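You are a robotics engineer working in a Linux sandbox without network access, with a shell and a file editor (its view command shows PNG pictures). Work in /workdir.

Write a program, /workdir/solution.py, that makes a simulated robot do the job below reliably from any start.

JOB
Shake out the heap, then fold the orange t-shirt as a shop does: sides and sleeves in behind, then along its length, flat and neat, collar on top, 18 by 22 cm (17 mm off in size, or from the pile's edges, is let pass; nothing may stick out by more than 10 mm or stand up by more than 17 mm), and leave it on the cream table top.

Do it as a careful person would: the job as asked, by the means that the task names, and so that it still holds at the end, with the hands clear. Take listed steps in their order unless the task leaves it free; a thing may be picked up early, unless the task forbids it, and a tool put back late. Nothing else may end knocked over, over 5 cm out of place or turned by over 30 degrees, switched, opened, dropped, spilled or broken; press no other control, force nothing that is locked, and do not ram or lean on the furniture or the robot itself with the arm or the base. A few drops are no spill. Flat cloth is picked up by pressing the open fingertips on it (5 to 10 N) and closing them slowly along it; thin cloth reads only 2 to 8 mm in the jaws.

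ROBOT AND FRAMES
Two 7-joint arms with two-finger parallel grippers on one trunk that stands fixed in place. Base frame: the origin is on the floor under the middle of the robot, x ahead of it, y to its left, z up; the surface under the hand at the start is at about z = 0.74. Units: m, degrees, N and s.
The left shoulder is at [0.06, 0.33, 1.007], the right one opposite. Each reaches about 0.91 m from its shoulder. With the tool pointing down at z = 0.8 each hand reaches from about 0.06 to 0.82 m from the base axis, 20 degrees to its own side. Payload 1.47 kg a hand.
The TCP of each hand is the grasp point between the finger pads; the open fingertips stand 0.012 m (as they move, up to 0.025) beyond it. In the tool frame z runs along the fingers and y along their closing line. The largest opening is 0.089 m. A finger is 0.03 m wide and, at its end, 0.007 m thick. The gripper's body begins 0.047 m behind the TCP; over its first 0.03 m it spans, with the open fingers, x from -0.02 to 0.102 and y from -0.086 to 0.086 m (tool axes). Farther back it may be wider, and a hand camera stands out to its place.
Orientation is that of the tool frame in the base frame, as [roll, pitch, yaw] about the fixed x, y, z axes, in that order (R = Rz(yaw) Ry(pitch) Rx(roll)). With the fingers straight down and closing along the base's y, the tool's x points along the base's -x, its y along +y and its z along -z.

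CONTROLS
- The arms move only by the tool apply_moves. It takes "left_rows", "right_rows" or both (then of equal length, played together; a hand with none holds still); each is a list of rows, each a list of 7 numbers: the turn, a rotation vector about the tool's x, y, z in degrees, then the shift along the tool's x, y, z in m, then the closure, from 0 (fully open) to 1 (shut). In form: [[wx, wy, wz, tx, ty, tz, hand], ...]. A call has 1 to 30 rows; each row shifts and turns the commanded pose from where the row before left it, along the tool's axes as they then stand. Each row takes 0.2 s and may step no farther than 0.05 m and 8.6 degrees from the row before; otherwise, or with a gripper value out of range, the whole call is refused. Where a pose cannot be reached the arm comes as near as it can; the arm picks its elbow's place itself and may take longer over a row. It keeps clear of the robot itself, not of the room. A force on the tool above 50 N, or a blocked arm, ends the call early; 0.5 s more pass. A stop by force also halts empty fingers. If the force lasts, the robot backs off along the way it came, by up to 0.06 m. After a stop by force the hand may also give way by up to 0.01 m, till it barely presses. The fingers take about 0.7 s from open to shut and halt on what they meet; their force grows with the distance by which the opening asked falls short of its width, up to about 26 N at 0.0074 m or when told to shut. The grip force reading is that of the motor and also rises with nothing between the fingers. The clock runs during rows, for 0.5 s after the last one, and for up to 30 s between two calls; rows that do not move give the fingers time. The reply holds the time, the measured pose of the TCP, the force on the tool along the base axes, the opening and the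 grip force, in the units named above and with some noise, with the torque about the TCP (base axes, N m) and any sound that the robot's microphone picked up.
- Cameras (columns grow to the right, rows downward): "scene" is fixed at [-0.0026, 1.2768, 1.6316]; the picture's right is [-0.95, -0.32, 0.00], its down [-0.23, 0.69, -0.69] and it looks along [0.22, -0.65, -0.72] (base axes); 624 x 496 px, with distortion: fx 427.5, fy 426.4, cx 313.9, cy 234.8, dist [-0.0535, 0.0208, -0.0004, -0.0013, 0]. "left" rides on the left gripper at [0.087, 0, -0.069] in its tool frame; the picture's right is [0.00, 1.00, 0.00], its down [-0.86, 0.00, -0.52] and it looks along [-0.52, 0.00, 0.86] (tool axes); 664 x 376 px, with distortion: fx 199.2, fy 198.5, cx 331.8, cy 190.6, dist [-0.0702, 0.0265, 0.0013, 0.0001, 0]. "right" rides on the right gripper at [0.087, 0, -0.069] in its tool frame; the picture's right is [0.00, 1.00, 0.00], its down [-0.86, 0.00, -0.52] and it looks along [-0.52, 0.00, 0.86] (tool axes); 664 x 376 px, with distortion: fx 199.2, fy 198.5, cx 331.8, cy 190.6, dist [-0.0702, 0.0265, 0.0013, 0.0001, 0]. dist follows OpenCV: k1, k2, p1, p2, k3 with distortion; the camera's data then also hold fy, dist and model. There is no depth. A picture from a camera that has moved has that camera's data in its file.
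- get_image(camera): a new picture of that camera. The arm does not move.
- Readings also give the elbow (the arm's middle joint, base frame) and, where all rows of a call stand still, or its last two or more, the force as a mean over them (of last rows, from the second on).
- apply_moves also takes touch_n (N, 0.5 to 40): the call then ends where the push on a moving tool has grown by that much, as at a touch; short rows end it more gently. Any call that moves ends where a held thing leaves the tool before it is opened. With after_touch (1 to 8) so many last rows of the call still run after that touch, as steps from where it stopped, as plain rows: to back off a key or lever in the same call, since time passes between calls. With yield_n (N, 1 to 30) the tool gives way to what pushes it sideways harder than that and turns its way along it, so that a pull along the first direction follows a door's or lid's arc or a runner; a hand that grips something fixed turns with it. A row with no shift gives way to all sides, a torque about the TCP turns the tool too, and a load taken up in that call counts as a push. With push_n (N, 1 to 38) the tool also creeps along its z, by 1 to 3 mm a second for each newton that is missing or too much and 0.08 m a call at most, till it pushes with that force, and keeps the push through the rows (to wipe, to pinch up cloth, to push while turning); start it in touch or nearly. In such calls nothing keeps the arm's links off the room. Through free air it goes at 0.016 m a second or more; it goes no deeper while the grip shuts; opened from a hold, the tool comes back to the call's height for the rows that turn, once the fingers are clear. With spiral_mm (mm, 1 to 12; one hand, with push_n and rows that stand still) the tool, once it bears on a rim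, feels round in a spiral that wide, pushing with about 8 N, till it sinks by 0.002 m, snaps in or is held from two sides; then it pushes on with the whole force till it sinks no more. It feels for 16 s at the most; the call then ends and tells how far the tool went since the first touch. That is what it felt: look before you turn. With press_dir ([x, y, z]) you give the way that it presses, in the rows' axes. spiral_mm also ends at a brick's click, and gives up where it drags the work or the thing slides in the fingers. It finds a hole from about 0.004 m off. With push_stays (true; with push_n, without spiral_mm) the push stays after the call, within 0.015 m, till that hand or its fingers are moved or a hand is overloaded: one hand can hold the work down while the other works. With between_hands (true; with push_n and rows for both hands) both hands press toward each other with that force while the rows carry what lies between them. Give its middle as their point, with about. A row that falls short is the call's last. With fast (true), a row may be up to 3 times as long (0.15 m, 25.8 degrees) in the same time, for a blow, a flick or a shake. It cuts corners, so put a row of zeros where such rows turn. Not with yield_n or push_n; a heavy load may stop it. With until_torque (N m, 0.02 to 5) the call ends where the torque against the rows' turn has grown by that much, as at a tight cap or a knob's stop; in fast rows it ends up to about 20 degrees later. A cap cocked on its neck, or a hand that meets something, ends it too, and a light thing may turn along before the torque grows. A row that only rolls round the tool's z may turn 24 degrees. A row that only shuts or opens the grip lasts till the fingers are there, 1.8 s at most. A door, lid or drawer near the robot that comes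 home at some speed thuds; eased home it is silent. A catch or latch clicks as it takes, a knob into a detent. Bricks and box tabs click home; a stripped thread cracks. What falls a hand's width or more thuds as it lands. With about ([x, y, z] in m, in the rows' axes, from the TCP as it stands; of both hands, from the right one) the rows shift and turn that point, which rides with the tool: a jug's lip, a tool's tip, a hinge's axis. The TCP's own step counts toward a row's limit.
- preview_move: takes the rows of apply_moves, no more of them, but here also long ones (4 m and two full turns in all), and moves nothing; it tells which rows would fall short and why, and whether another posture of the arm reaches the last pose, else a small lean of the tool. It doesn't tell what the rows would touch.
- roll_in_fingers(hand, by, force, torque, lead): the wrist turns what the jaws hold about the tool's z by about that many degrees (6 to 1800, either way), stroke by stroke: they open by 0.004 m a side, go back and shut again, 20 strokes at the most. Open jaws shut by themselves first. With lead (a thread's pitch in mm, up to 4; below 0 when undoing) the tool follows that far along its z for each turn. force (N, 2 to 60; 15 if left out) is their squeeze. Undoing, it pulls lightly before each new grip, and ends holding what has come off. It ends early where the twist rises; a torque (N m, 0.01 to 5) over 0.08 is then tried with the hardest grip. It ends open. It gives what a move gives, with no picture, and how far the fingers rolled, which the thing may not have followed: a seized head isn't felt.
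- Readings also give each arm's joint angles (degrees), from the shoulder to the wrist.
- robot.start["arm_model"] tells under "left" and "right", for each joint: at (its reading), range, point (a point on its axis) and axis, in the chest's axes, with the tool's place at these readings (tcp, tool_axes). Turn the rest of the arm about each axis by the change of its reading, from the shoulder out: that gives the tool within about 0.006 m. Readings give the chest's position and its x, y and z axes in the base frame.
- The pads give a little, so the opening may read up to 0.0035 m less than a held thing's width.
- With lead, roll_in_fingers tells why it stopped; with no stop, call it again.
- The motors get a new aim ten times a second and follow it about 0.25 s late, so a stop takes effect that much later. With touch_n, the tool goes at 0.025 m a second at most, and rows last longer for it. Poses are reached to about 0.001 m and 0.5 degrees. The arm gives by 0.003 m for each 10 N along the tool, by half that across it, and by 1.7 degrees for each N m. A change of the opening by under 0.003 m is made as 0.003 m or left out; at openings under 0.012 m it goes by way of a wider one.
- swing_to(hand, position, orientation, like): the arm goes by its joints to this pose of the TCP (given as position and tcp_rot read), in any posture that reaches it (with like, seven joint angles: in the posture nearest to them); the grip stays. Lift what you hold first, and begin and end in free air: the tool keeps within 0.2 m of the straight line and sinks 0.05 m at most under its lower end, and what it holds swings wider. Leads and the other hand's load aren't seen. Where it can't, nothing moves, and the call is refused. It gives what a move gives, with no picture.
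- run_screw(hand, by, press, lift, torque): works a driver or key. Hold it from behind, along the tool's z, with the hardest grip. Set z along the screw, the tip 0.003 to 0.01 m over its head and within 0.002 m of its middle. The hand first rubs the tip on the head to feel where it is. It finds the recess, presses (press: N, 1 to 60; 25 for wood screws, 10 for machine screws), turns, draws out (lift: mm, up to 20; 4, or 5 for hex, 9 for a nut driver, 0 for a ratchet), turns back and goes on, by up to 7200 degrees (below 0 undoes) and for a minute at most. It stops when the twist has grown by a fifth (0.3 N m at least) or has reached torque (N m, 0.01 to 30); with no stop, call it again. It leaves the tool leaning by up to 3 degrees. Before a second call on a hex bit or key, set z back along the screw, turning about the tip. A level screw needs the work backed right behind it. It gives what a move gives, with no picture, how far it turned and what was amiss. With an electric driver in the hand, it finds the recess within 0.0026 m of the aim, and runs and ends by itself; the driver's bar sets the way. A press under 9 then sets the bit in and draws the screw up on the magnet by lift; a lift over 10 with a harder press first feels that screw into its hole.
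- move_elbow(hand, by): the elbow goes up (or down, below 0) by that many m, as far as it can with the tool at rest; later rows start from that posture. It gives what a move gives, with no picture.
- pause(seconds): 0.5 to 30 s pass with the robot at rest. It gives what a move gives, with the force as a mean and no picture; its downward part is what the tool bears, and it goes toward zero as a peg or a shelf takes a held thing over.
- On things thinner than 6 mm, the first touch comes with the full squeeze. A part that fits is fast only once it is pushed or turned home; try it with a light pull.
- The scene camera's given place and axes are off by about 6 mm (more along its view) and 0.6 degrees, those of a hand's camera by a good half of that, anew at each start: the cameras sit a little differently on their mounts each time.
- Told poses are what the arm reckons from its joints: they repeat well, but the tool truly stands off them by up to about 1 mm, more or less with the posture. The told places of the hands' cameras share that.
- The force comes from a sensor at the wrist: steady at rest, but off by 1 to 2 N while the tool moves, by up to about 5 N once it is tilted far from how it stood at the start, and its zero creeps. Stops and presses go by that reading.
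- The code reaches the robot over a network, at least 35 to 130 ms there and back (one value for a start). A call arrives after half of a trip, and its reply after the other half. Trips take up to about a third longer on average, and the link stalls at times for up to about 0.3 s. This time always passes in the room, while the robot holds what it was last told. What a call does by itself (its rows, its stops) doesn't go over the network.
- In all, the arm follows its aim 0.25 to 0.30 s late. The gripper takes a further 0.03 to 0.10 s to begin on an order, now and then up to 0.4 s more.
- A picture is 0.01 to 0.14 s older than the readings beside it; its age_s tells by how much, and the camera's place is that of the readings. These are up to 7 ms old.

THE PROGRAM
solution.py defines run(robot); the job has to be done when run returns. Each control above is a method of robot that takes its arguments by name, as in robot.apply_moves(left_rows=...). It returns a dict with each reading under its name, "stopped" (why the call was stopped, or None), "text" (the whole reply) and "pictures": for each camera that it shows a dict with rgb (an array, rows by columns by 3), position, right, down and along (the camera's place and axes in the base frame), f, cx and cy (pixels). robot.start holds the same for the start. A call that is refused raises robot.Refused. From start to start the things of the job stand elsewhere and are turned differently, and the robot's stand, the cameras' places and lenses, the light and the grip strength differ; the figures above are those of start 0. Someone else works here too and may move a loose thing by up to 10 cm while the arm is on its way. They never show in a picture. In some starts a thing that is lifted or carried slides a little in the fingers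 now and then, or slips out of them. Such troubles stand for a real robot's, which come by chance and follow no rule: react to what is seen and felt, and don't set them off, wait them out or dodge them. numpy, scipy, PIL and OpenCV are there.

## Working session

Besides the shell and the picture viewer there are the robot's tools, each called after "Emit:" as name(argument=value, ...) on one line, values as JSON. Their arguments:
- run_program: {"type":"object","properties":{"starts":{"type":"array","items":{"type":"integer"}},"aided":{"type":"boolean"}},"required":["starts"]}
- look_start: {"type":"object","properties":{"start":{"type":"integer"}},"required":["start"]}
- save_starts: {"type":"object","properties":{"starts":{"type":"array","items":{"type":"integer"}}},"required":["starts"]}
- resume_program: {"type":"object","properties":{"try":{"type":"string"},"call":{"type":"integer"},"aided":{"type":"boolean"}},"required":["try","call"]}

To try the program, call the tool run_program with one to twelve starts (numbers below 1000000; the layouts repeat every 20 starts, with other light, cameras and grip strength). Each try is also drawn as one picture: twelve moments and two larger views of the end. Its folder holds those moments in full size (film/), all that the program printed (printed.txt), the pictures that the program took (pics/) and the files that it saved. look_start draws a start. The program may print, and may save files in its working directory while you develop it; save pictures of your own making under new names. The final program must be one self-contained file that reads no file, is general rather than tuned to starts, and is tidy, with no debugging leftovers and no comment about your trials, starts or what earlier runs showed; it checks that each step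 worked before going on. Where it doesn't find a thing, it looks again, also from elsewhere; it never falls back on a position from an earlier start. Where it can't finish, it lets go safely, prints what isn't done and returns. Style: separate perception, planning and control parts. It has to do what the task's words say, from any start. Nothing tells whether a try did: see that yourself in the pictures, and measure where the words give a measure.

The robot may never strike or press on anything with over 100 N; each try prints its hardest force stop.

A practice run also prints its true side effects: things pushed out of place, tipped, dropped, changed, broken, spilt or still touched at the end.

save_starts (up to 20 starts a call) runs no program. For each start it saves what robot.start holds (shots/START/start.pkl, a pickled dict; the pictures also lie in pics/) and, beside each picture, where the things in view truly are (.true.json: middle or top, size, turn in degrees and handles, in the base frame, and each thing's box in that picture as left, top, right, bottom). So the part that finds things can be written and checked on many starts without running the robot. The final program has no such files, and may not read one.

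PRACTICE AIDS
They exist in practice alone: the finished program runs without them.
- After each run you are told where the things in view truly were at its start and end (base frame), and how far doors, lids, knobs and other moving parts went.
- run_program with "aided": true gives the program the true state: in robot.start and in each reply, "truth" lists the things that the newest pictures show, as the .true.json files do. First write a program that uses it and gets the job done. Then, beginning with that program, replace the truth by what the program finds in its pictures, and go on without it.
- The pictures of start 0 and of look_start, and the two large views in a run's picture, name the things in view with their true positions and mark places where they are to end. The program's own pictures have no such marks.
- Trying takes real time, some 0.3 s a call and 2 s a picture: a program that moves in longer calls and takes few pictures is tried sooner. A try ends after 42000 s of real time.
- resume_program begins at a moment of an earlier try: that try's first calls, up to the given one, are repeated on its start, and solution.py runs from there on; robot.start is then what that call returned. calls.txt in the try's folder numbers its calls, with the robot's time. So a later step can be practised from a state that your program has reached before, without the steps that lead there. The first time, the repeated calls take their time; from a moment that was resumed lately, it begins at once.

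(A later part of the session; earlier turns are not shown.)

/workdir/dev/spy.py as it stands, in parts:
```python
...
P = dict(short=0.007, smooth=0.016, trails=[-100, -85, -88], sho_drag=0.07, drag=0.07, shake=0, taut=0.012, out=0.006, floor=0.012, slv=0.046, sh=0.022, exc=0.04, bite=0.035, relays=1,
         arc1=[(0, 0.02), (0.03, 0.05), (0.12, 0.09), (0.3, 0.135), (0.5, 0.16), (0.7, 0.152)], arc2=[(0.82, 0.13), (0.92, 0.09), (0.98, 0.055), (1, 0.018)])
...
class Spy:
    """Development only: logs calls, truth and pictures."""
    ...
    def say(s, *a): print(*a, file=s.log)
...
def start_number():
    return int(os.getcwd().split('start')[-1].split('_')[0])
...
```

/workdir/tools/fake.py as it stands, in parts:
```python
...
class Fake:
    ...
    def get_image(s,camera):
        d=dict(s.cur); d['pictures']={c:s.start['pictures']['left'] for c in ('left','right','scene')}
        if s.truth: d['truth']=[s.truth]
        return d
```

```bash
cd /workdir; cat src/3_*.py
```

```text
# ---------------------------------------------------------------------------------------------
# Planning
# ---------------------------------------------------------------------------------------------

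# Where both arms reach what they need: for the open shirt, the second side fold, and the fold along the length.
OPEN_PLACE = Frame(np.array([0.388, 0.12]), 75.0)
SIDE_FOLD_PLACE = Frame(np.array([0.33, 0.11]), 77.0)
LENGTH_FOLD_PLACE = Frame(np.array([0.305, -0.122]), 81.0)
REACH = {"left": (0.2, 0.76), "right": (0.22, 0.765)}

# The hand's body seen from above, as the centres of discs: (toward the camera, along the closing line).
HAND_DISCS = np.array([(0, -0.06), (0, -0.03), (0, 0), (0, 0.03), (0, 0.06), (0.04, 0), (0.075, -0.02), (0.075, 0.02)])
DISC_RADIUS = 0.038

HEM_LINE = np.array([(0, -0.1), (0, 0.1)])
COLLAR_LINE = np.vstack([FOLDED_HALF[1:] * [1, -1], FOLDED_HALF[:0:-1]])
SEAM_LINE = np.array([HEM + [0.05, 0], ARMPIT - [0.03, 0]])
SLEEVE_LINE = np.array([(CUFF + SLEEVE) / 2, SLEEVE, (SLEEVE + SHOULDER) / 2])
SHOULDER_LINE = np.array([(SLEEVE + 3 * SHOULDER) / 4, SHOULDER, (SHOULDER + NECK) / 2])
CREASE_LINE = np.array([(0.02, PILE_WIDTH / 2), (0.39, PILE_WIDTH / 2)])
HEM_PART = np.array([(0, -0.08), HEM, HEM + [0.15, 0]])
COLLAR_PART = np.array([NECK * [1, -1], NAPE * [1, -1], NAPE, NECK, SHOULDER, (3 * SHOULDER + SLEEVE) / 4])
FOLDED_HEM_PART = np.array([(0, -0.08), FOLDED_HALF[0], FOLDED_HALF[0] + [0.15, 0]])
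FOLDED_COLLAR_PART = np.array([NECK * [1, -1], NAPE * [1, -1], NAPE, NECK, FOLDED_HALF[1], FOLDED_HALF[1] - [0.1, 0]])


@dataclass(frozen=True)
class Grip:
    """A place on the cloth's edge, the way from it into the cloth, how much is taken, the heading of the
    hand's camera, and how wide the fingers are set down."""
    edge: np.ndarray
    inward: np.ndarray
    bite: float = 0.03
    facing: float = 0.0
    gape: float = 0.05

    @property
    def point(self):
        return self.edge + self.bite * self.inward


@dataclass(frozen=True)
class Laying:
    """Where the hands end, the way in which the cloth trails from them, how far it hangs from each,
    how far it is drawn over the table, and the height at which it is let go."""
    ends: dict
    way: np.ndarray
    depths: dict
    drag: float = 0.035
    floor: float = 0.008

    def turn_from(self, points):
        line = heading(self.ends["left"] - self.ends["right"])
        return nearest_turn(line - heading(points["left"] - points["right"]), 0)


@dataclass(frozen=True)
class SideLay:
    """How to take the shirt along one side, shake it, and lay it into a frame, with so many folds then."""
    grips: dict
    shakes: list
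    laying: Laying
    goal: Frame
    folds: int
    kind: str


@dataclass(frozen=True)
class SideFold:
    """The grips on one side of the shirt, and their places once that side is folded in."""
    grips: dict
    targets: dict


def tub_clearance(view, grip):
    return sample(view.to_tub, Frame(grip.edge, grip.facing).place(HAND_DISCS)).min() - DISC_RADIUS


def can_take(view, hand, grip):
    low, high = REACH[hand]
    return (low < radius(hand, grip.point) < high and sample(view.to_border, [grip.point])[0] > 0.008
            and tub_clearance(view, grip) > 0)


def arms_apart(points):
    """Whether each hand keeps away from under the other arm."""
    return all(np.linalg.norm(np.linspace(BASE[other][:2], points[other], 30) - points[hand], axis=1).min() > 0.17
               for hand, other in (HANDS, HANDS[::-1]))


def can_take_both(view, grips):
    return (all(can_take(view, hand, grip) for hand, grip in grips.items())
            and arms_apart({hand: grip.point for hand, grip in grips.items()}))


def faced(view, hand, grip, end=None, turn=0.0):
    """The grip with its camera on the side that spares the wrist's travel, turned a little if that clears the tub."""
    start, finish = bearing(hand, grip.point), bearing(hand, grip.point if end is None else end)

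    def strain(option):
        travel = max(abs(option.facing - start), abs(option.facing + turn - finish))
        return (travel + 1000 * (travel > 165) + 400 * (option.inward @ grip.inward < 0.99)
                + 20000 * max(0.01 - tub_clearance(view, option), 0) + 1000 * (tub_clearance(view, option) < 0))

    ways = [heading(grip.inward) + twist for twist in (0, -35, 35)]
    return min((replace(grip, inward=unit(way), facing=nearest_turn(way + side, start))
                for way in ways for side in (90, -90)), key=strain)


def faced_for(view, grips, laying):
    """Both grips, faced for a laying; or None if they cannot be taken or turned that far."""
    turn = laying.turn_from({hand: grip.point for hand, grip in grips.items()})
    grips = {hand: faced(view, hand, grip, laying.ends[hand], turn) for hand, grip in grips.items()}
    return grips if abs(turn) < 110 and can_take_both(view, grips) else None


def tip_grip(view, near, within=0.06):
    """A grip on the most slender tip of the outline around this place, if there is one."""
    return next((Grip(*tip, bite=0.028) for tip in view.tips() if length(tip[0] - near) < within), None)


def free_place(view, place, shape):
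    """The place, shifted as little as keeps the shirt and the hands on its far side off the tub and the table's edge."""
    rim = resampled(shape, 0.015)

    def cost(offset):
        frame = Frame(place.origin + offset[:2], place.angle + offset[2])
        far_grips = [Grip(frame.place(tip * [1, -1]), frame.axes[1], facing=frame.angle) for tip in (HEM, SLEEVE)]
        tight = max(0, 0.015 - sample(view.to_border, frame.place(rim)).min())
        tight += max(0, 0.015 - min(tub_clearance(view, grip) for grip in far_grips))
        return 10 * tight + length(offset[:2]) + 0.004 * abs(offset[2]), frame

    offsets = np.mgrid[-0.02:0.021:0.01, -0.02:0.081:0.01, -4:9:2].reshape(3, -1).T
    return min(map(cost, offsets), key=lambda option: option[0])[1]


def side_lay(view, kind, grips, held, trails, drag, folds=0):
    """The lay of a shirt that is held at these points of the pattern, or None if it cannot be taken so.
    It hangs toward each heading on the pattern in turn: to be shaken, and at last to be laid."""
    goal = free_place(view, (OPEN_PLACE, SIDE_FOLD_PLACE)[folds], SHAPES[folds])
    rim = goal.place(resampled(PATTERN, 0.015))
    while drag > 0.04 and sample(view.to_tub, rim - drag * goal.axes[1]).min() < 0.005:
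        drag -= 0.01
    *shakes, laying = (Laying({hand: goal.place(held[hand]) for hand in HANDS}, unit(trail) @ goal.axes,
                              {hand: ((PATTERN - held[hand]) @ unit(trail)).max() for hand in HANDS},
                              drag, (0.008, P["floor"])[folds]) for trail in trails)
    grips = faced_for(view, grips, laying)
    return grips and SideLay(grips, shakes, laying, goal, folds, kind)


def plan_lay_by_shoulder(view, frame, side):
    """Takes a shoulder and the hem corner below it, and shakes the rest of the shirt loose."""
    mirror = np.array([1, side])
    top, miss = fit_part(view, COLLAR_PART * mirror, frame)
    hem = tip_grip(view, top.place(HEM * mirror), 0.13)
    if miss > 0.02 or hem is None or view.miss(top, SEAM_LINE * mirror) > 0.052:
        return None
    inward = (unit(-150) * mirror) @ top.axes
    grips = dict(left=Grip(view.edge(top.place(SHOULDER * mirror), -inward), inward, 0.028), right=hem)
    span = np.clip(length(grips["left"].point - hem.point) + 0.008, 0.36, 0.39)
    held = dict(left=np.array([0.37, 0.122]), right=np.array([0.37 - span, 0.135]))
    return side_lay(view, "shoulder", grips, held, P["trails"], P["sho_drag"])


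def plan_lay_by_crease(view, frame, folded):
    """Takes both ends of the first crease, found from the collar and the hem each. An open shirt has to lie
    face up: its far side then hangs down behind and comes to lie folded in. If that side is folded in
    already, the shirt is only laid anew."""
    if folded:
        side, parts = 1, [fit_part(view, line, frame) for line in (FOLDED_COLLAR_PART, FOLDED_HEM_PART)]
    else:
        side, parts = -1, [fit_neck(view, frame), fit_part(view, HEM_PART * [1, -1], frame)]
    ends = dict(left=np.array([0.39, PILE_WIDTH / 2 + P["out"]]), right=np.array([0.03, PILE_WIDTH / 2]))
    grips = {}
    for hand, (part, miss), limit in zip(HANDS, parts, (0.017, 0.025)):
        NOTE("crease?", hand, side, folded, round(miss, 3))
        if miss > limit:
            return None
        place, inward = part.place(ends[hand] * [1, side]), -side * part.axes[1]
        edge = view.edge(place - 0.005 * inward, -inward, 0.025) if folded else place
        grips[hand] = Grip(edge, inward, P["bite"], gape=2 * P["bite"])
    if not 0.29 < length(grips["left"].edge - grips["right"].edge) < 0.375:
        return None
    held = dict(left=np.array([0.39 + P["taut"], PILE_WIDTH / 2 - P["bite"]]), right=ends["right"] - [0, P["bite"]])
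    return side_lay(view, "crease", grips, held, [-90] * (1 + P["shake"]), P["drag"], folds=1)


def plan_side_lay(view, frame):
    """The next lay on the way to the first fold, or None. Taking the far side turns the shirt over."""
    plan = view.shows_print and plan_lay_by_crease(view, frame, folded=False)
    for side in (1, -1) if view.shows_print else (-1, 1):
        plan = plan or plan_lay_by_shoulder(view, frame, side)
    return plan


def spread_laying(span):
    """A laying for cloth held by any two tips."""
    right = np.array([0.26, 0.05])
    return Laying(dict(left=right + [0, span], right=right), unit(0), dict(left=0.36, right=0.36))


def plan_diagonal(view, frame):
    """Grips on a hem corner and the opposite sleeve, for a shirt whose shoulders lie tucked over; or None."""
    body = [HEM_LINE, SEAM_LINE, SEAM_LINE * [1, -1]]
    if max(view.miss(frame, line) for line in body) > 0.02 or view.miss(frame, COLLAR_LINE) < 0.05:
        return None
    for side in (1, -1):
        grips = dict(left=tip_grip(view, frame.place(SLEEVE * [1, -side]), 0.1), right=tip_grip(view, frame.place(HEM * [1, side])))
        grips = all(grips.values()) and faced_for(view, grips, spread_laying(0.46))
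        if grips:
            return grips
    return None


def plan_first_grip(view, frame, tries):
    """The left hand's grip on a sleeve, or else on the most slender tip; after fruitless tries, on another one."""
    grips = [Grip(*tip, bite=0.028) for tip in view.tips()]
    grips += [Grip(point, direction(view.centre - point), 0.04) for point in resampled(view.outline, 0.08)]
    if frame is not None:
        sleeves = [frame.place(SLEEVE * [1, side]) for side in (1, -1) if view.miss(frame, SLEEVE_LINE * [1, side]) < 0.03]
        grips = [grip for grip in (tip_grip(view, sleeve) for sleeve in sleeves) if grip] + grips
    grips = [grip for grip in (faced(view, "left", grip) for grip in grips) if can_take(view, "left", grip)]
    if not grips:
        raise Mishap("no edge of the shirt is within reach")
    return grips[tries // 2 % len(grips)]


def plan_second_grip(view, first):
    """The right hand's grip on the far end of the cloth that trails from the left."""
    grips = [faced(view, "right", Grip(*tip, bite=0.028)) for tip in view.tips()] if view.found else []
    grips = [grip for grip in grips if length(grip.edge - first) > 0.25 and can_take(view, "right", grip)]
    if not grips:
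        raise Mishap("the shirt's free end is not within reach")
    return max(grips, key=lambda grip: length(grip.edge - first))


def lies_as(view, frame, folds, slack):
    """Whether the cloth lies neatly as it should after one or both side folds; `slack` widens the limits."""
    limits = [(HEM_LINE * [1, 0.8], 0.011 + 0.003 * folds), (COLLAR_LINE, 0.012 + 0.005 * folds), (CREASE_LINE, 0.017)]
    far_side = [(SEAM_LINE, 0.015), (SLEEVE_LINE, P["slv"]), (SHOULDER_LINE, P["sh"])] if folds == 1 else [(CREASE_LINE, 0.017)]
    limits += [(line * [1, -1], limit) for line, limit in far_side]
    return (all(view.miss(frame, line) < slack * limit for line, limit in limits)
            and view.excess(frame, SHAPES[folds]) < slack * (P["exc"] if folds == 1 else 0.025))


def plan_side_fold(view, frame):
    """How to fold the far side in by its sleeve tip and hem corner, or None if they cannot be taken.
    The far crease follows the near one."""
    (along, inward), facing = frame.axes, nearest_turn(frame.angle, 0)
    hem = view.corner(frame.place(HEM * [1, -1]), direction(-inward - along))
    sleeve = view.corner(frame.place(SLEEVE * [1, -1]), direction(0.6 * along - inward), 0.07)
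    grips = dict(left=Grip(view.edge(sleeve - 0.005 * along, -inward), inward, facing=facing),
                 right=Grip(view.edge(hem + 0.014 * along, -inward), inward, facing=facing))
    targets = {}
    for hand, bulge in zip(HANDS, (0.005, 0.002)):
        level, across = frame.local(grips[hand].point)
        near = frame.local(view.edge(frame.place([max(level, 0.05), PILE_WIDTH / 2]), inward))[1]
        targets[hand] = frame.place([level, 2 * (near - PILE_WIDTH - bulge) - across])
    usable = (abs(nearest_turn(frame.angle - SIDE_FOLD_PLACE.angle, 0)) < 25 and can_take_both(view, grips)
              and frame.local(grips["left"].edge)[1] < -0.2)
    return SideFold(grips, targets) if usable else None


def shoulder_grips(view, frame):
    """Both corners of the strip's collar end, with the cameras turned away from each other.
    The left one is taken square to the shoulder's slope, which spares its wrist."""
    along, slope = frame.axes[0], frame.angle + 22
    near, far = (view.edge(frame.place([0.425, across]), along, 0.02) for across in (0.07, -0.072))
    return dict(left=Grip(near + 0.015 * unit(slope + 90), -unit(slope), 0.04, nearest_turn(slope + 90, -90)),
                right=Grip(far, -along, 0.04, nearest_turn(frame.angle - 90, 0)))


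def can_fold_length(frame):
    return (radius("right", frame.place([0.41, -0.07])) < 0.724 and radius("left", frame.place([0.385, 0.065])) > 0.232
            and abs(nearest_turn(frame.angle - LENGTH_FOLD_PLACE.angle, 0)) < 8
            and length(frame.origin - LENGTH_FOLD_PLACE.origin) < 0.04)


def room_wanted(view, frame):
    """How far the strip has to be drawn toward its collar, so that the pile lies well on the table."""
    shifts = np.arange(0, 0.115, 0.005)
    room = [sample(view.to_border, frame.place([(shift, -PILE_WIDTH / 2), (shift, 0)])).min() for shift in shifts]
    return next((shift for shift, free in zip(shifts, room) if free > 0.035), shifts[-1])


def plan_length_fold(view, frame, grips):
    """The grips' places, in the shirt's frame, that bring each of the collar's points onto the hem."""
    targets = {}
    for hand, side in zip(HANDS, (1, -1)):
        hem = np.median([frame.local(view.edge(frame.place([0, side * v]), -frame.axes[0]))[0] for v in np.linspace(0.02, 0.08, 7)])
        collar = frame.local(view.corner(frame.place(NECK * [1, side]), frame.axes[0], 0.02))[0]
        targets[hand] = frame.local(grips[hand].point) * [-1, 1] + [hem + collar + P["short"], 0]
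    return targets


def follow_hem(before, frame, view, expected):
    """The shirt's frame once its hem, as seen before, has slid to about where it is expected."""
    points = frame.local(before.outline[::2])
    points = points[points[:, 0] < 0.09]
    if not view.found:
        return expected
    start = Frame(view.edge(expected.origin, -expected.axes[0], 0.06), expected.angle)
    points = points[sample(1.0 * view.seen, start.place(points)) > 0.99]
    found = refit(view, points, start) if len(points) > 20 else expected
    NOTE("hem", expected, found, np.round(expected.local(found.origin), 4))
    moved = 0.007 < length(found.origin - expected.origin) < 0.06 and abs(found.angle - expected.angle) < 10
    return found if moved else expected


def flaw_of_pile(view):
    """What is wrong with the folded shirt, or None."""
    if not view.shows_print:
        return "the shirt's front is not on top"
    width, long, out, short = measure_pile(view)
    NOTE("pile", *np.round([width, long, out, short], 3))
    if short > 0.017:
        return f"the collar lies {1000 * short:.0f} mm short of the pile's edge"
    if max(abs(width - PILE_WIDTH), abs(long - PILE_LENGTH)) > 0.019:
        return f"the folded shirt measures {100 * width:.1f} by {100 * long:.1f} cm"
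    if out > 0.014:
        return f"a part of the folded shirt sticks out by {1000 * out:.0f} mm"
    return None
```

```bash
cd /workdir; cat src/4_*.py
```

```text
# ---------------------------------------------------------------------------------------------
# Control
# ---------------------------------------------------------------------------------------------

UPRIGHT = (0, 0)
PARK = dict(left=dict(xy=(0.35, 0.72), z=0.3, facing=60, lean=UPRIGHT, width=OPEN),
            right=dict(xy=(0.3, -0.25), z=0.3, facing=30, lean=UPRIGHT, width=OPEN))


class Moved(Mishap):
    """The shirt no longer lies where it was seen."""


class Motion:
    """A chain of straight legs for one or both hands, played in as few calls as possible."""

    def __init__(self, arms, fast):
        self.arms, self.fast = arms, fast
        self.paths = {hand: [arms.aim[hand]] for hand in HANDS}
        self.moving = set()

    def to(self, step=0.045, rows=1, **changes):
        """Adds a leg. A hand's change holds fields of its Pose, a shift `by` or a `turn`."""
        scale, goals = 2.8 if self.fast else 1.0, {}
        for hand in HANDS:
            start = goal = self.paths[hand][-1]
            if hand in changes:
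                change = {name: np.asarray(value, float) for name, value in changes[hand].items()}
                shift, turn = change.pop("by", np.zeros(3)), change.pop("turn", 0)
                goal = replace(start, **change)
                goal = replace(goal, xy=goal.xy + shift[:2], z=goal.z + shift[2], facing=goal.facing + turn)
                goal = leaned_to_reach(hand, goal)
                self.moving.add(hand)
            angle = np.hypot(goal.facing - start.facing, length(goal.lean - start.lean))
            rows = max(rows, length(goal.position - start.position) / (step * scale), angle / (7.4 * scale))
            goals[hand] = goal
        rows = int(np.ceil(rows - 1e-6))
        for hand, goal in goals.items():
            start = self.paths[hand][-1]
            self.paths[hand] += [start.toward(goal, k / rows) for k in range(1, rows + 1)]
        return self

    def all(self, hands, step=0.045, rows=1, **change):
        return self.to(step, rows, **{hand: change for hand in hands})

    def dwell(self, hands):
        """Gives the fingers a moment."""
        return self.all(hands, turn=0.7).all(hands, turn=-0.7)

    def attempt(self, **options):
        """Plays the legs and returns whether every hand came to their end."""
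        paths = {hand: self.paths[hand][1:] for hand in HANDS if hand in self.moving}
        return self.arms.play(paths, dict(options, fast=True) if self.fast else options)

    def run(self, **options):
        if not self.attempt(**options):
            raise Mishap(self.arms.reading["stopped"] or "a hand fell short of its aim")


class Arms:
    """The robot, with each hand's last aim."""

    def __init__(self, robot):
        self.robot, self.reading = robot, robot.start
        self.aim = {hand: self.measured(hand, OPEN if self.opening(hand) > 0.02 else 0.0) for hand in HANDS}

    @property
    def elapsed(self):
        return self.reading["clock"] - self.robot.start["clock"]

    def opening(self, hand):
        return self.reading[hand + "_width"]

    def holds(self, hand):
        return self.aim[hand].width < 0.001 and self.opening(hand) > 0.0008

    def measured(self, hand, width):
        position = np.array(self.reading[hand + "_position"], float)
        rotation = Rotation.from_euler("xyz", self.reading[hand + "_tcp_rot"], degrees=True)
        along = rotation.apply([0, 0, 1])
        lean = direction(along[:2]) * np.degrees(np.arccos(np.clip(-along[2], -1, 1)))
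        upright = Rotation.from_rotvec([-lean[1], lean[0], 0], degrees=True) * rotation
        facing = nearest_turn(heading(upright.apply([1, 0, 0])), bearing(hand, position[:2]))
        tip = position + FINGERTIP * along
        return Pose(tip[:2], tip[2] - TABLE_Z, facing, lean, width)

    def motion(self, fast=False):
        return Motion(self, fast)

    def rows(self, hand, path):
        rows, here = [], self.measured(hand, 0.0)
        for pose in path:
            back = here.rotation.inv()
            rows.append([float(v) for v in (*(back * pose.rotation).as_rotvec(degrees=True),
                                            *back.apply(pose.position - here.position),
                                            np.clip(1 - pose.width / OPEN, 0, 1))])
            here = pose
        return rows

    def play(self, paths, options):
        for first in range(0, len(next(iter(paths.values()))), 30):
            parts = {hand: path[first:first + 30] for hand, path in paths.items()}
            rows = {hand + "_rows": self.rows(hand, part) for hand, part in parts.items()}
            try:
                self.reading = self.robot.apply_moves(**rows, **options)
            except self.robot.Refused as refusal:
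                self.aim = {hand: self.measured(hand, self.aim[hand].width) for hand in HANDS}
                raise Mishap(f"a move was refused: {refusal}")
            if not all([self.follow(hand, part) for hand, part in parts.items()]) or self.reading["stopped"]:
                return False
        return True

    def follow(self, hand, path):
        """Sets the hand's aim to where it came along a path, and returns whether that is the path's end."""
        here = self.measured(hand, 0.0)

        def gap(pose):
            return length(pose.position - here.position) + (pose.rotation.inv() * here.rotation).magnitude() / 10

        arrived = gap(path[-1]) < 0.02
        reached = path[-1] if arrived else min([self.aim[hand], *path], key=gap)
        self.aim[hand] = reached if gap(reached) < 0.004 else replace(
            here, facing=nearest_turn(here.facing, reached.facing), width=reached.width)
        return arrived

    def elbow_strays(self, hand):
        elbow = np.array(self.reading[hand + "_elbow"][:2]) - BASE[hand][:2]
        return abs(elbow @ unit(bearing(hand, self.aim[hand].xy) + 90)) > 0.09

    def raise_elbow(self, hand):
        """Swings the elbow up over the line from the shoulder to the hand, if it can be done."""
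        if self.aim[hand].z < 0.17:
            self.motion(fast=True).to(**{hand: dict(z=0.18)}).attempt()
        pose, side = self.aim[hand], 1 if hand == "right" else -1
        toward, far = bearing(hand, pose.xy), radius(hand, pose.xy)
        posture = [side * toward, 170 * far - 65, 0, 210 - 170 * far - 100 * pose.z, 0, 40 + 140 * pose.z,
                   side * (toward - pose.facing)]
        with suppress(self.robot.Refused):
            self.reading = self.robot.swing_to(hand=hand, position=pose.position.tolist(), like=[*map(float, posture)],
                                               orientation=pose.rotation.as_euler("xyz", degrees=True).tolist())
            self.follow(hand, [pose])

    def travel(self, hand, **aim):
        """Takes an empty hand through free air with its elbow up, and returns whether it arrived."""
        arrived = False
        for _ in range(2):
            if self.elbow_strays(hand):
                self.raise_elbow(hand)
            elif arrived:
                break
            arrived = self.motion(fast=True).to(**{hand: aim}).attempt()
        return arrived

    def picture(self, camera):
        picture = dict(self.robot.get_image(camera=camera)["pictures"][camera])
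        if camera in HANDS:
            picture["opening"] = self.opening(camera)
        return picture


def park(arms, hand):
    if length(arms.aim[hand].xy - PARK[hand]["xy"]) > 0.02:
        arms.travel(hand, **PARK[hand])


def look(arms, hand, centre, facing, height):
    """A picture from above a place, or from as near to it as the hand gets."""
    reach = np.clip(radius(hand, centre), 0.3, 0.66)
    xy = BASE[hand][:2] + reach * unit(bearing(hand, centre)) - 0.02 * unit(facing)
    arms.travel(hand, xy=xy, z=height - 0.11, facing=facing, lean=10 * unit(facing), width=OPEN)
    return arms.picture(hand)


def survey(arms, centre, height):
    """Two pictures from opposite sides, in which the errors of the camera's mount cancel."""
    park(arms, "right")
    facings = (90, -90) if arms.aim["left"].facing > 0 else (-90, 90)
    return [look(arms, "left", centre, facing, height) for facing in facings]


def check_hold(arms, hands):
    empty = [hand for hand in hands if not arms.holds(hand)]
    if empty:
        raise Mishap(f"the {empty[0]} hand holds no cloth")


def over(grip, z):
    """The aim that puts the open fingertips this high over a grip."""
    return dict(xy=grip.point - grip.gape / 2 * grip.inward, z=z - fingertip_rise(grip.gape), facing=grip.facing,
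                lean=UPRIGHT, width=grip.gape)


def all_over(grips, z):
    return {hand: over(grip, z) for hand, grip in grips.items()}


def approach(arms, grips, view):
    """Brings the open hands over their grips, looks whether all is as it was, and lowers them onto the cloth."""
    for hand, aim in all_over(grips, 0.122).items():
        if not arms.travel(hand, **aim):
            raise Mishap(f"the {hand} hand did not reach the shirt")
    clearance = np.inf
    for hand, grip in grips.items():
        close = View([arms.picture(hand)])
        if not (view.confirmed or close.agrees_with(view, grip.edge)):
            raise Moved("the shirt has moved")
        clearance = min(clearance, tub_clearance(view, grip), tub_clearance(close, grip))
    if clearance < 0.03:
        arms.motion().to(**all_over(grips, 0.087)).run()
        arms.motion().to(**all_over(grips, 0.017)).run(touch_n=12)
    arms.motion().to(**all_over(grips, 0.0047)).run()


def pinch(arms, grips, view):
    """Presses the open fingertips down across the edge and sweeps the outer one in to the inner one."""
    approach(arms, grips, view)
    for again in (False, True, True):
        if again:
            grips = {hand: replace(grip, bite=grip.bite + 0.006) for hand, grip in grips.items()}
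            motion = arms.motion().all(grips, by=(0, 0, 0.03)).to(rows=3, **all_over(grips, 0.04))
            motion.dwell(grips).to(**all_over(grips, 0.0047)).run()
        closing = {hand: dict(xy=grip.point, z=0.003, width=0) for hand, grip in grips.items()}
        arms.motion().all(grips, rows=2).to(rows=4, **closing).dwell(grips).run(push_n=7)
        grips = {hand: grip for hand, grip in grips.items() if not arms.holds(hand)}
        if not grips:
            return
    check_hold(arms, grips)


def release(arms, ways, sweep=0.03):
    """Opens each hand away from the cloth, so that the inner finger strokes the pinched edge flat."""
    def moved(far, up, **change):
        return {hand: dict(by=(*(far * way), up), **change) for hand, way in ways.items()}

    motion = arms.motion().to(rows=2, **moved(0.018, 0, width=0.04)).dwell(ways)
    if not motion.to(rows=2, **moved(sweep, 0.004)).all(ways, by=(0, 0, 0.09)).attempt():
        arms.motion().all(ways, rows=2, width=0.04).all(ways, z=0.1).run()


def let_go(arms):
    """Puts down whatever the hands still hold, over the free part of the table, and lifts them clear."""
    for hand, spot in (("right", (0.40, 0.10)), ("left", (0.42, 0.42))):
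        motion = arms.motion()
        if arms.holds(hand) and arms.aim[hand].z > 0.16:
            motion.to(**{hand: dict(xy=spot, lean=UPRIGHT)}).to(**{hand: dict(z=0.04, lean=UPRIGHT)})
        if arms.aim[hand].width < 0.02:
            motion.to(rows=2, **{hand: dict(width=0.05)}).dwell([hand])
        motion.to(**{hand: dict(z=max(motion.paths[hand][-1].z, 0.15))}).attempt()


def shake(arms, hands, way, times=2):
    motion = arms.motion(fast=True)
    for stroke in (0.12, -0.12) * times:
        motion.all(hands, by=(*(stroke * way), 0)).all(hands)
    motion.run()
    check_hold(arms, hands)


def hang(laying, ahead, above, laid=0.0, **change):
    """The hands' aims when so much of the hanging cloth has been laid."""
    hanging = {hand: max(laying.depths[hand] - laid, 0) for hand in HANDS}
    return {hand: dict(xy=laying.ends[hand] + (hanging[hand] + ahead) * laying.way, z=hanging[hand] + above,
                       lean=UPRIGHT, **change) for hand in HANDS}


def lift(arms, laying, shaken=True):
    turn = laying.turn_from({hand: arms.aim[hand].xy for hand in HANDS})
    motion = arms.motion().all(HANDS, by=(0, 0, 0.1)).to(**hang(laying, -0.1, 0.05, turn=turn))
    (motion if shaken else motion.to(**hang(laying, laying.drag, 0.05))).run()
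    check_hold(arms, HANDS)


def lay(arms, laying):
    """Sets the hanging cloth's lower edge down and draws the rest flat toward the robot."""
    motion = arms.motion().to(**hang(laying, laying.drag, 0.05)).to(**hang(laying, laying.drag, 0.02))
    motion.to(**hang(laying, max(laying.drag - 0.04, 0.025), 0.015, 0.04))
    for laid in sorted(laying.depths.values()):
        motion.to(**hang(laying, 0.025, laying.floor + 0.007, laid))
    motion.to(rows=2, **hang(laying, 0, laying.floor, laid=1)).run()
    middle = (laying.ends["left"] + laying.ends["right"]) / 2 + 0.15 * laying.way
    closing = {hand: unit(arms.aim[hand].facing + 90) for hand in HANDS}
    release(arms, {hand: way * np.sign(way @ (laying.ends[hand] - middle)) for hand, way in closing.items()})


def lay_by_side(arms, view, plan):
    pinch(arms, plan.grips, view)
    lift(arms, (plan.shakes + [plan.laying])[0], shaken=bool(plan.shakes))
    for count, laying in enumerate(plan.shakes):
        if count:
            arms.motion().to(**hang(laying, -0.1, 0.05)).run()
        shake(arms, HANDS, laying.way, 1)
    lay(arms, plan.laying)


def spread(arms):
    """Lifts the cloth by the two tips held, draws it taut, shakes it and lays it out."""
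    span = length(arms.aim["left"].xy - arms.aim["right"].xy) - 0.01
    lift(arms, spread_laying(span))
    arms.motion().to(left=dict(by=(0, max(0.51 - span, 0.005), 0))).attempt(touch_n=2.0)
    laying = spread_laying(length(arms.aim["left"].xy - arms.aim["right"].xy) - 0.008)
    arms.motion().to(**hang(laying, -0.1, 0.05)).run()
    shake(arms, HANDS, laying.way)
    lay(arms, laying)


def shake_out(arms, view, grip):
    """Shakes the shirt out by one tip, trails it over the table, and spreads it by that tip and the farthest."""
    pinch(arms, dict(left=grip), view)
    arms.motion().to(left=dict(z=0.24)).to(left=dict(xy=(0.42, 0.2), z=0.54, facing=0, lean=UPRIGHT)).run()
    shake(arms, ["left"], unit(0))
    arms.motion().to(left=dict(xy=(0.40, 0.08))).to(left=dict(xy=(0.40, 0.60), z=0.036, lean=UPRIGHT)
                                                    ).to(rows=2, left=dict(xy=(0.40, 0.64), z=0.021)).run()
    check_hold(arms, ["left"])
    trailing = View([look(arms, "right", (0.40, 0.22), -10, 0.42)])
    trailing.confirmed = True
    pinch(arms, dict(right=plan_second_grip(trailing, arms.aim["left"].xy)), trailing)
    spread(arms)


def carry(arms, waypoints, way_back):
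    """Takes both hands along waypoints. If one loses the cloth, the other puts it back where it lay."""
    motion = arms.motion()
    for waypoint in waypoints:
        motion.to(**waypoint)
    if motion.attempt() and all(map(arms.holds, HANDS)):
        return
    holding = [hand for hand in HANDS if arms.holds(hand)]
    if holding:
        motion = arms.motion().all(HANDS, by=(0, 0, 0.03))
        motion.to(**{hand: dict(xy=grip.point, z=0.012 if hand in holding else 0.06, facing=grip.facing, lean=UPRIGHT)
                     for hand, grip in way_back.items()}).run()
        release(arms, {hand: -grip.inward for hand, grip in way_back.items()})
    raise Mishap("the cloth slipped during a fold")


def fold_side(arms, view, plan):
    grips, targets = plan.grips, plan.targets
    pinch(arms, grips, view)
    heights = dict(left=0.014, right=0.011)
    arc = [{hand: dict(xy=grip.point + (1 - np.cos(t)) / 2 * (targets[hand] - grip.point), lean=UPRIGHT,
                       z=heights[hand] * min(1, 2 * t / np.pi) + 0.4 * np.sin(t) * length(targets[hand] - grip.point))
            for hand, grip in grips.items()} for t in np.linspace(0, np.pi, 11)[1:]]
    carry(arms, arc[:6], grips)
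    carry(arms, arc[6:], grips)
    release(arms, {hand: grip.inward for hand, grip in grips.items()}, sweep=0.015)


def slide(arms, frame, goal, at):
    """Presses the right hand's fingertips on the folded shirt and draws it over the table into another frame."""
    turn = nearest_turn(goal.angle - frame.angle, 0)
    facing = nearest_turn(frame.angle, 45)
    if not arms.travel("right", xy=frame.place([at, 0]), z=0.1, facing=facing, lean=UPRIGHT, width=OPEN):
        raise Mishap("the right hand did not reach the shirt")
    arms.motion().to(right=dict(z=0.006 - fingertip_rise(OPEN))).run()
    arms.motion().to(rows=3, right={}).to(step=0.02, right=dict(xy=goal.place([at, 0]), turn=turn)).run(push_n=4)
    arms.motion().to(right=dict(z=0.1)).run()


def smooth_collar(arms, frame, targets):
    """Lets go, sets the shut fingers behind the pinched edge, and strokes it flat by opening them."""
    way = -frame.axes[0]
    motion = arms.motion().all(HANDS, rows=2, by=(*(0.008 * way), 0.003), width=0.03).dwell(HANDS).all(HANDS, by=(0, 0, 0.05))
    motion.to(rows=2, **{hand: dict(xy=frame.place(targets[hand] + [0.032, 0]), width=0,
                                    facing=nearest_turn(frame.angle + 90, arms.aim[hand].facing, 180)) for hand in HANDS})
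    motion.all(HANDS, z=P["smooth"])
    for width in np.linspace(0.014, 0.084, 6):
        motion.all(HANDS, by=(*(0.007 * way), 0), z=P["smooth"] - fingertip_rise(width), width=width)
    motion.dwell(HANDS).all(HANDS, by=(0, 0, 0.09)).run()


def fold_length(arms, view, frame):
    """Lays the strip's collar end over onto the hem, first drawing it back from the table's end if need be."""
    grips = shoulder_grips(view, frame)
    targets, back = plan_length_fold(view, frame, grips), room_wanted(view, frame)
    NOTE("back", back)
    pinch(arms, grips, view)
    drawn = Frame(frame.place([back, 0]), frame.angle)
    starts = {hand: frame.local(grip.point) for hand, grip in grips.items()}
    twists = {hand: nearest_turn(heading(-grip.inward) - frame.angle, 0) for hand, grip in grips.items()}

    def waypoint(frame, share, z):
        strain = back * max(1 - 2 * share, 0)
        return {hand: dict(xy=frame.place(starts[hand] + share * (targets[hand] - starts[hand])), z=z,
                           facing=grips[hand].facing + twists[hand] * (8 * strain - 2 * share),
                           lean=np.array([250 * strain, apart * share]) @ frame.axes)
                for hand, apart in zip(HANDS, (-4, 4))}

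    way_back = {hand: replace(grip, edge=grip.edge + back * frame.axes[0]) for hand, grip in grips.items()}
    carry(arms, [waypoint(drawn, share, z) for share, z in P["arc1"]], way_back)
    frame = follow_hem(view, frame, View([arms.picture(hand) for hand in HANDS], 0.006), drawn)
    carry(arms, [waypoint(frame, share, z) for share, z in P["arc2"]], way_back)
    smooth_collar(arms, frame, targets)
    return frame
```

```bash
cd /workdir; cat src/5_*.py; cat tools/build.sh; cat tools/sum.py
```

```text
# ---------------------------------------------------------------------------------------------
# The job
# ---------------------------------------------------------------------------------------------

TIME_ALLOWED, TIME_TO_REDO = 900, 240
LOOKOUTS = [(0.44, 0.28), (0.50, 0.65), (0.50, 0.0)]


class Job:
    """Looks at the shirt, takes the step that its state calls for, and looks again."""

    def __init__(self, arms):
        self.arms = arms
        overview = View([arms.picture("scene")])
        self.centre = overview.centre if overview.found else LOOKOUTS[0]
        self.angle, self.folds = None, ()
        self.shakes = self.lays = self.creases = self.relays = self.misses = 0

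    def expect(self, frame, *folds):
        """Notes the frame in which a step should leave the shirt, and how many folds it may have then."""
        self.centre = frame.place([SHAPES[folds[0]][:, 0].max() / 2, 0]) if frame else LOOKOUTS[0]
        self.angle, self.folds = frame and frame.angle, folds

    def find(self):
        folds = max(self.folds, default=0)
        view = View(survey(self.arms, self.centre, (0.5, 0.48, 0.43, 0.32)[folds]), (0.003, 0.004, 0.005, 0.018)[folds])
        for lookout in LOOKOUTS:
            if view.whole:
                break
            view = View(survey(self.arms, view.centre if view.found else lookout, 0.54))
        if not view.found:
            raise Mishap("the shirt is not in sight")
        self.centre = view.centre
        return view

    def lay(self, view, plan):
        NOTE("side lay", plan.kind, plan.goal, plan.laying.drag)
        self.expect(plan.goal, plan.folds)
        lay_by_side(self.arms, view, plan)
        self.shakes, self.lays, self.creases = 0, self.lays + (plan.folds == 0), self.creases + plan.folds

    def fold_on(self, view):
        """Makes the next fold if the shirt lies ready for it, or lays it anew by its first crease.
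        Returns whether it did either."""
        slack = min(1 + 0.12 * max(self.creases - 1, 0), 1.6)
        frames = {folds: fit_shape(view, SHAPES[folds], self.angle)[0] for folds in self.folds if folds in (1, 2)}
        if view.shows_print or not frames:
            return False
        for folds, frame in frames.items():
            NOTE("fold?", folds, frame, slack, lies_as(view, frame, folds, slack), MISSES(view, frame, folds))
            if not lies_as(view, frame, folds, slack):
                continue
            if folds == 2:
                self.folds, self.relays = (2,), 0
                if can_fold_length(frame):
                    self.expect(frame, 3, 2)
                    self.expect(fold_length(self.arms, view, frame), 3)
                else:
                    slide(self.arms, frame, LENGTH_FOLD_PLACE, at=0.075)
                    self.expect(LENGTH_FOLD_PLACE, 2)
                return True
            plan = plan_side_fold(view, frame)
            if plan:
                self.expect(frame, 2, 1)
                fold_side(self.arms, view, plan)
                return True
        plan = self.relays < P["relays"] and plan_lay_by_crease(view, frames[self.folds[0]], folded=True)
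        if plan:
            self.lay(view, plan)
        self.relays = self.relays + 1 if plan else 0
        return bool(plan)

    def lay_out(self, view):
        """Brings the shirt a step nearer to lying open, or from there to its first fold."""
        frames = [fit_shape(view, PATTERN, angle)[0] for angle in dict.fromkeys([self.angle, None]) if view.area > 0.055]
        for frame in frames if self.lays < 7 and self.misses < 3 else ():
            plan = plan_side_lay(view, frame)
            if plan:
                return self.lay(view, plan)
            diagonal = plan_diagonal(view, frame)
            if diagonal:
                NOTE("diagonal", frame)
                self.expect(None)
                pinch(self.arms, diagonal, view)
                spread(self.arms)
                self.lays += 1
                return
        NOTE("shake out", frames, view.area, self.misses)
        self.angle, self.folds = None, ()
        shake_out(self.arms, view, plan_first_grip(view, frames[-1] if frames else None, self.misses + self.shakes))
        self.expect(None)
        self.shakes, self.lays = self.shakes + 1, 0

    def work(self):
        """Works until the shirt is folded or the time is up. Returns what is still amiss, if anything."""
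        amiss, doubted = "the shirt has not been found", False
        while self.arms.elapsed < TIME_ALLOWED and self.misses < 10:
            try:
                view = self.find()
                view.confirmed, doubted = doubted, False
                amiss = flaw_of_pile(view) if 3 in self.folds else "the shirt is not folded"
                NOTE("state", self.folds, round(view.area, 4), view.shows_print, amiss)
                if not amiss or (self.folds == (3,) and self.arms.elapsed > TIME_ALLOWED - TIME_TO_REDO):
                    break
                if not self.fold_on(view):
                    self.lay_out(view)
                self.misses = 0
            except Moved:
                NOTE("moved")
                doubted = True
            except Mishap as mishap:
                print(f"Trying again: {mishap}.")
                NOTE("mishap", mishap)
                self.misses += 1
                let_go(self.arms)
        return amiss


def run(robot):
    arms = Arms(robot)
    try:
        amiss = Job(arms).work()
        for hand in HANDS:
            park(arms, hand)
    except Mishap as mishap:
        amiss = f"the arms could not be cleared, as {mishap}"
    print(f"Not done: {amiss}." if amiss else "The shirt is folded and lies on the table.")
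#!/bin/bash
cd /workdir; cat "$@" > solution.py; echo "BUILT = $(date +%s)" >> solution.py; python3 -m py_compile solution.py && echo built
import sys,glob,re
for d in sorted(glob.glob(f'/workdir/runs/{int(sys.argv[1]):03d}_start*'),key=lambda d:int(d.split('start')[-1])):
    if len(sys.argv)>2 and d.split('start')[-1] not in sys.argv[2:]: continue
    out=[]; n=t=0; real=0
    for l in open(d+'/log.txt'):
        m=re.match(r'(\d+) (?:apply|swing) \d*r (\d+)/\S+ t(\S+)',l)
        if m: n,t=int(m[1]),float(m[3]); real+=int(m[2])
        elif l.startswith('## '):
            w=l[3:].split()
            if w[0]=='state': continue
            if w[0]=='fold?': out.append(f"F{w[1]}{'+' if ' True ' in l else '-'}@{n}")
            elif w[0]=='side': out.append({'True':'slv','False':'sho','sleeve':'slv','shoulder':'sho','crease':'CR'}[w[2]]+f'@{n}')
            elif w[0]=='mishap': out.append(f"!{' '.join(w[1:4])}@{n}")
            elif w[0]=='pile': out.append(' '.join(w))
            elif w[0] not in ('hem','back','crease?'): out.append(w[0]+f'@{n}')
    print(d.split('start')[-1],f't{t:.0f} real{real/60:.0f}m:',' '.join(out))
```

```bash
cd /workdir; cat > dev/main.py <<'E'


job_run = run
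def run(robot):
    k = start_number()
    P.update(VARIANTS.get(k, {}))
    spy = Spy(robot, LIMIT); spy.say('variant', P)
    try: job_run(spy)
    except TimeoutError: spy.say('timeout')
    else: spy.get_image(camera='scene')
LIMIT = 160*60
VARIANTS = {k: dict(slv=0.023, sh=0.015, exc=0.025) for k in (28, 34, 36, 33)}
E
tools/build.sh src/[1-5]_*.py dev/spy.py dev/main.py; BACK=0.1 timeout 500 python3 tools/dry2.py ik | tail -5; cp -r src tmp/src_034
```

```text
built
## pile 0.189 0.216 0.006 -0.007
## state (3,) 0.0376 True None
120 apply 6r 0/1.8 t169.6 l[0.35,0.72,1.064] F0.0 w89.0 q[-9,2,-45,99,1,79,6] e[0.06,0.33,1.3]  
121 pic scene [[0.663, 0.384, 0.741], [0.591, 0.375, 0.741], [0.534, 0.477, 0.741], [0.639, 0.302, 0.741]] [0.5, 0.401, 0.745] 0.851 0.2
```

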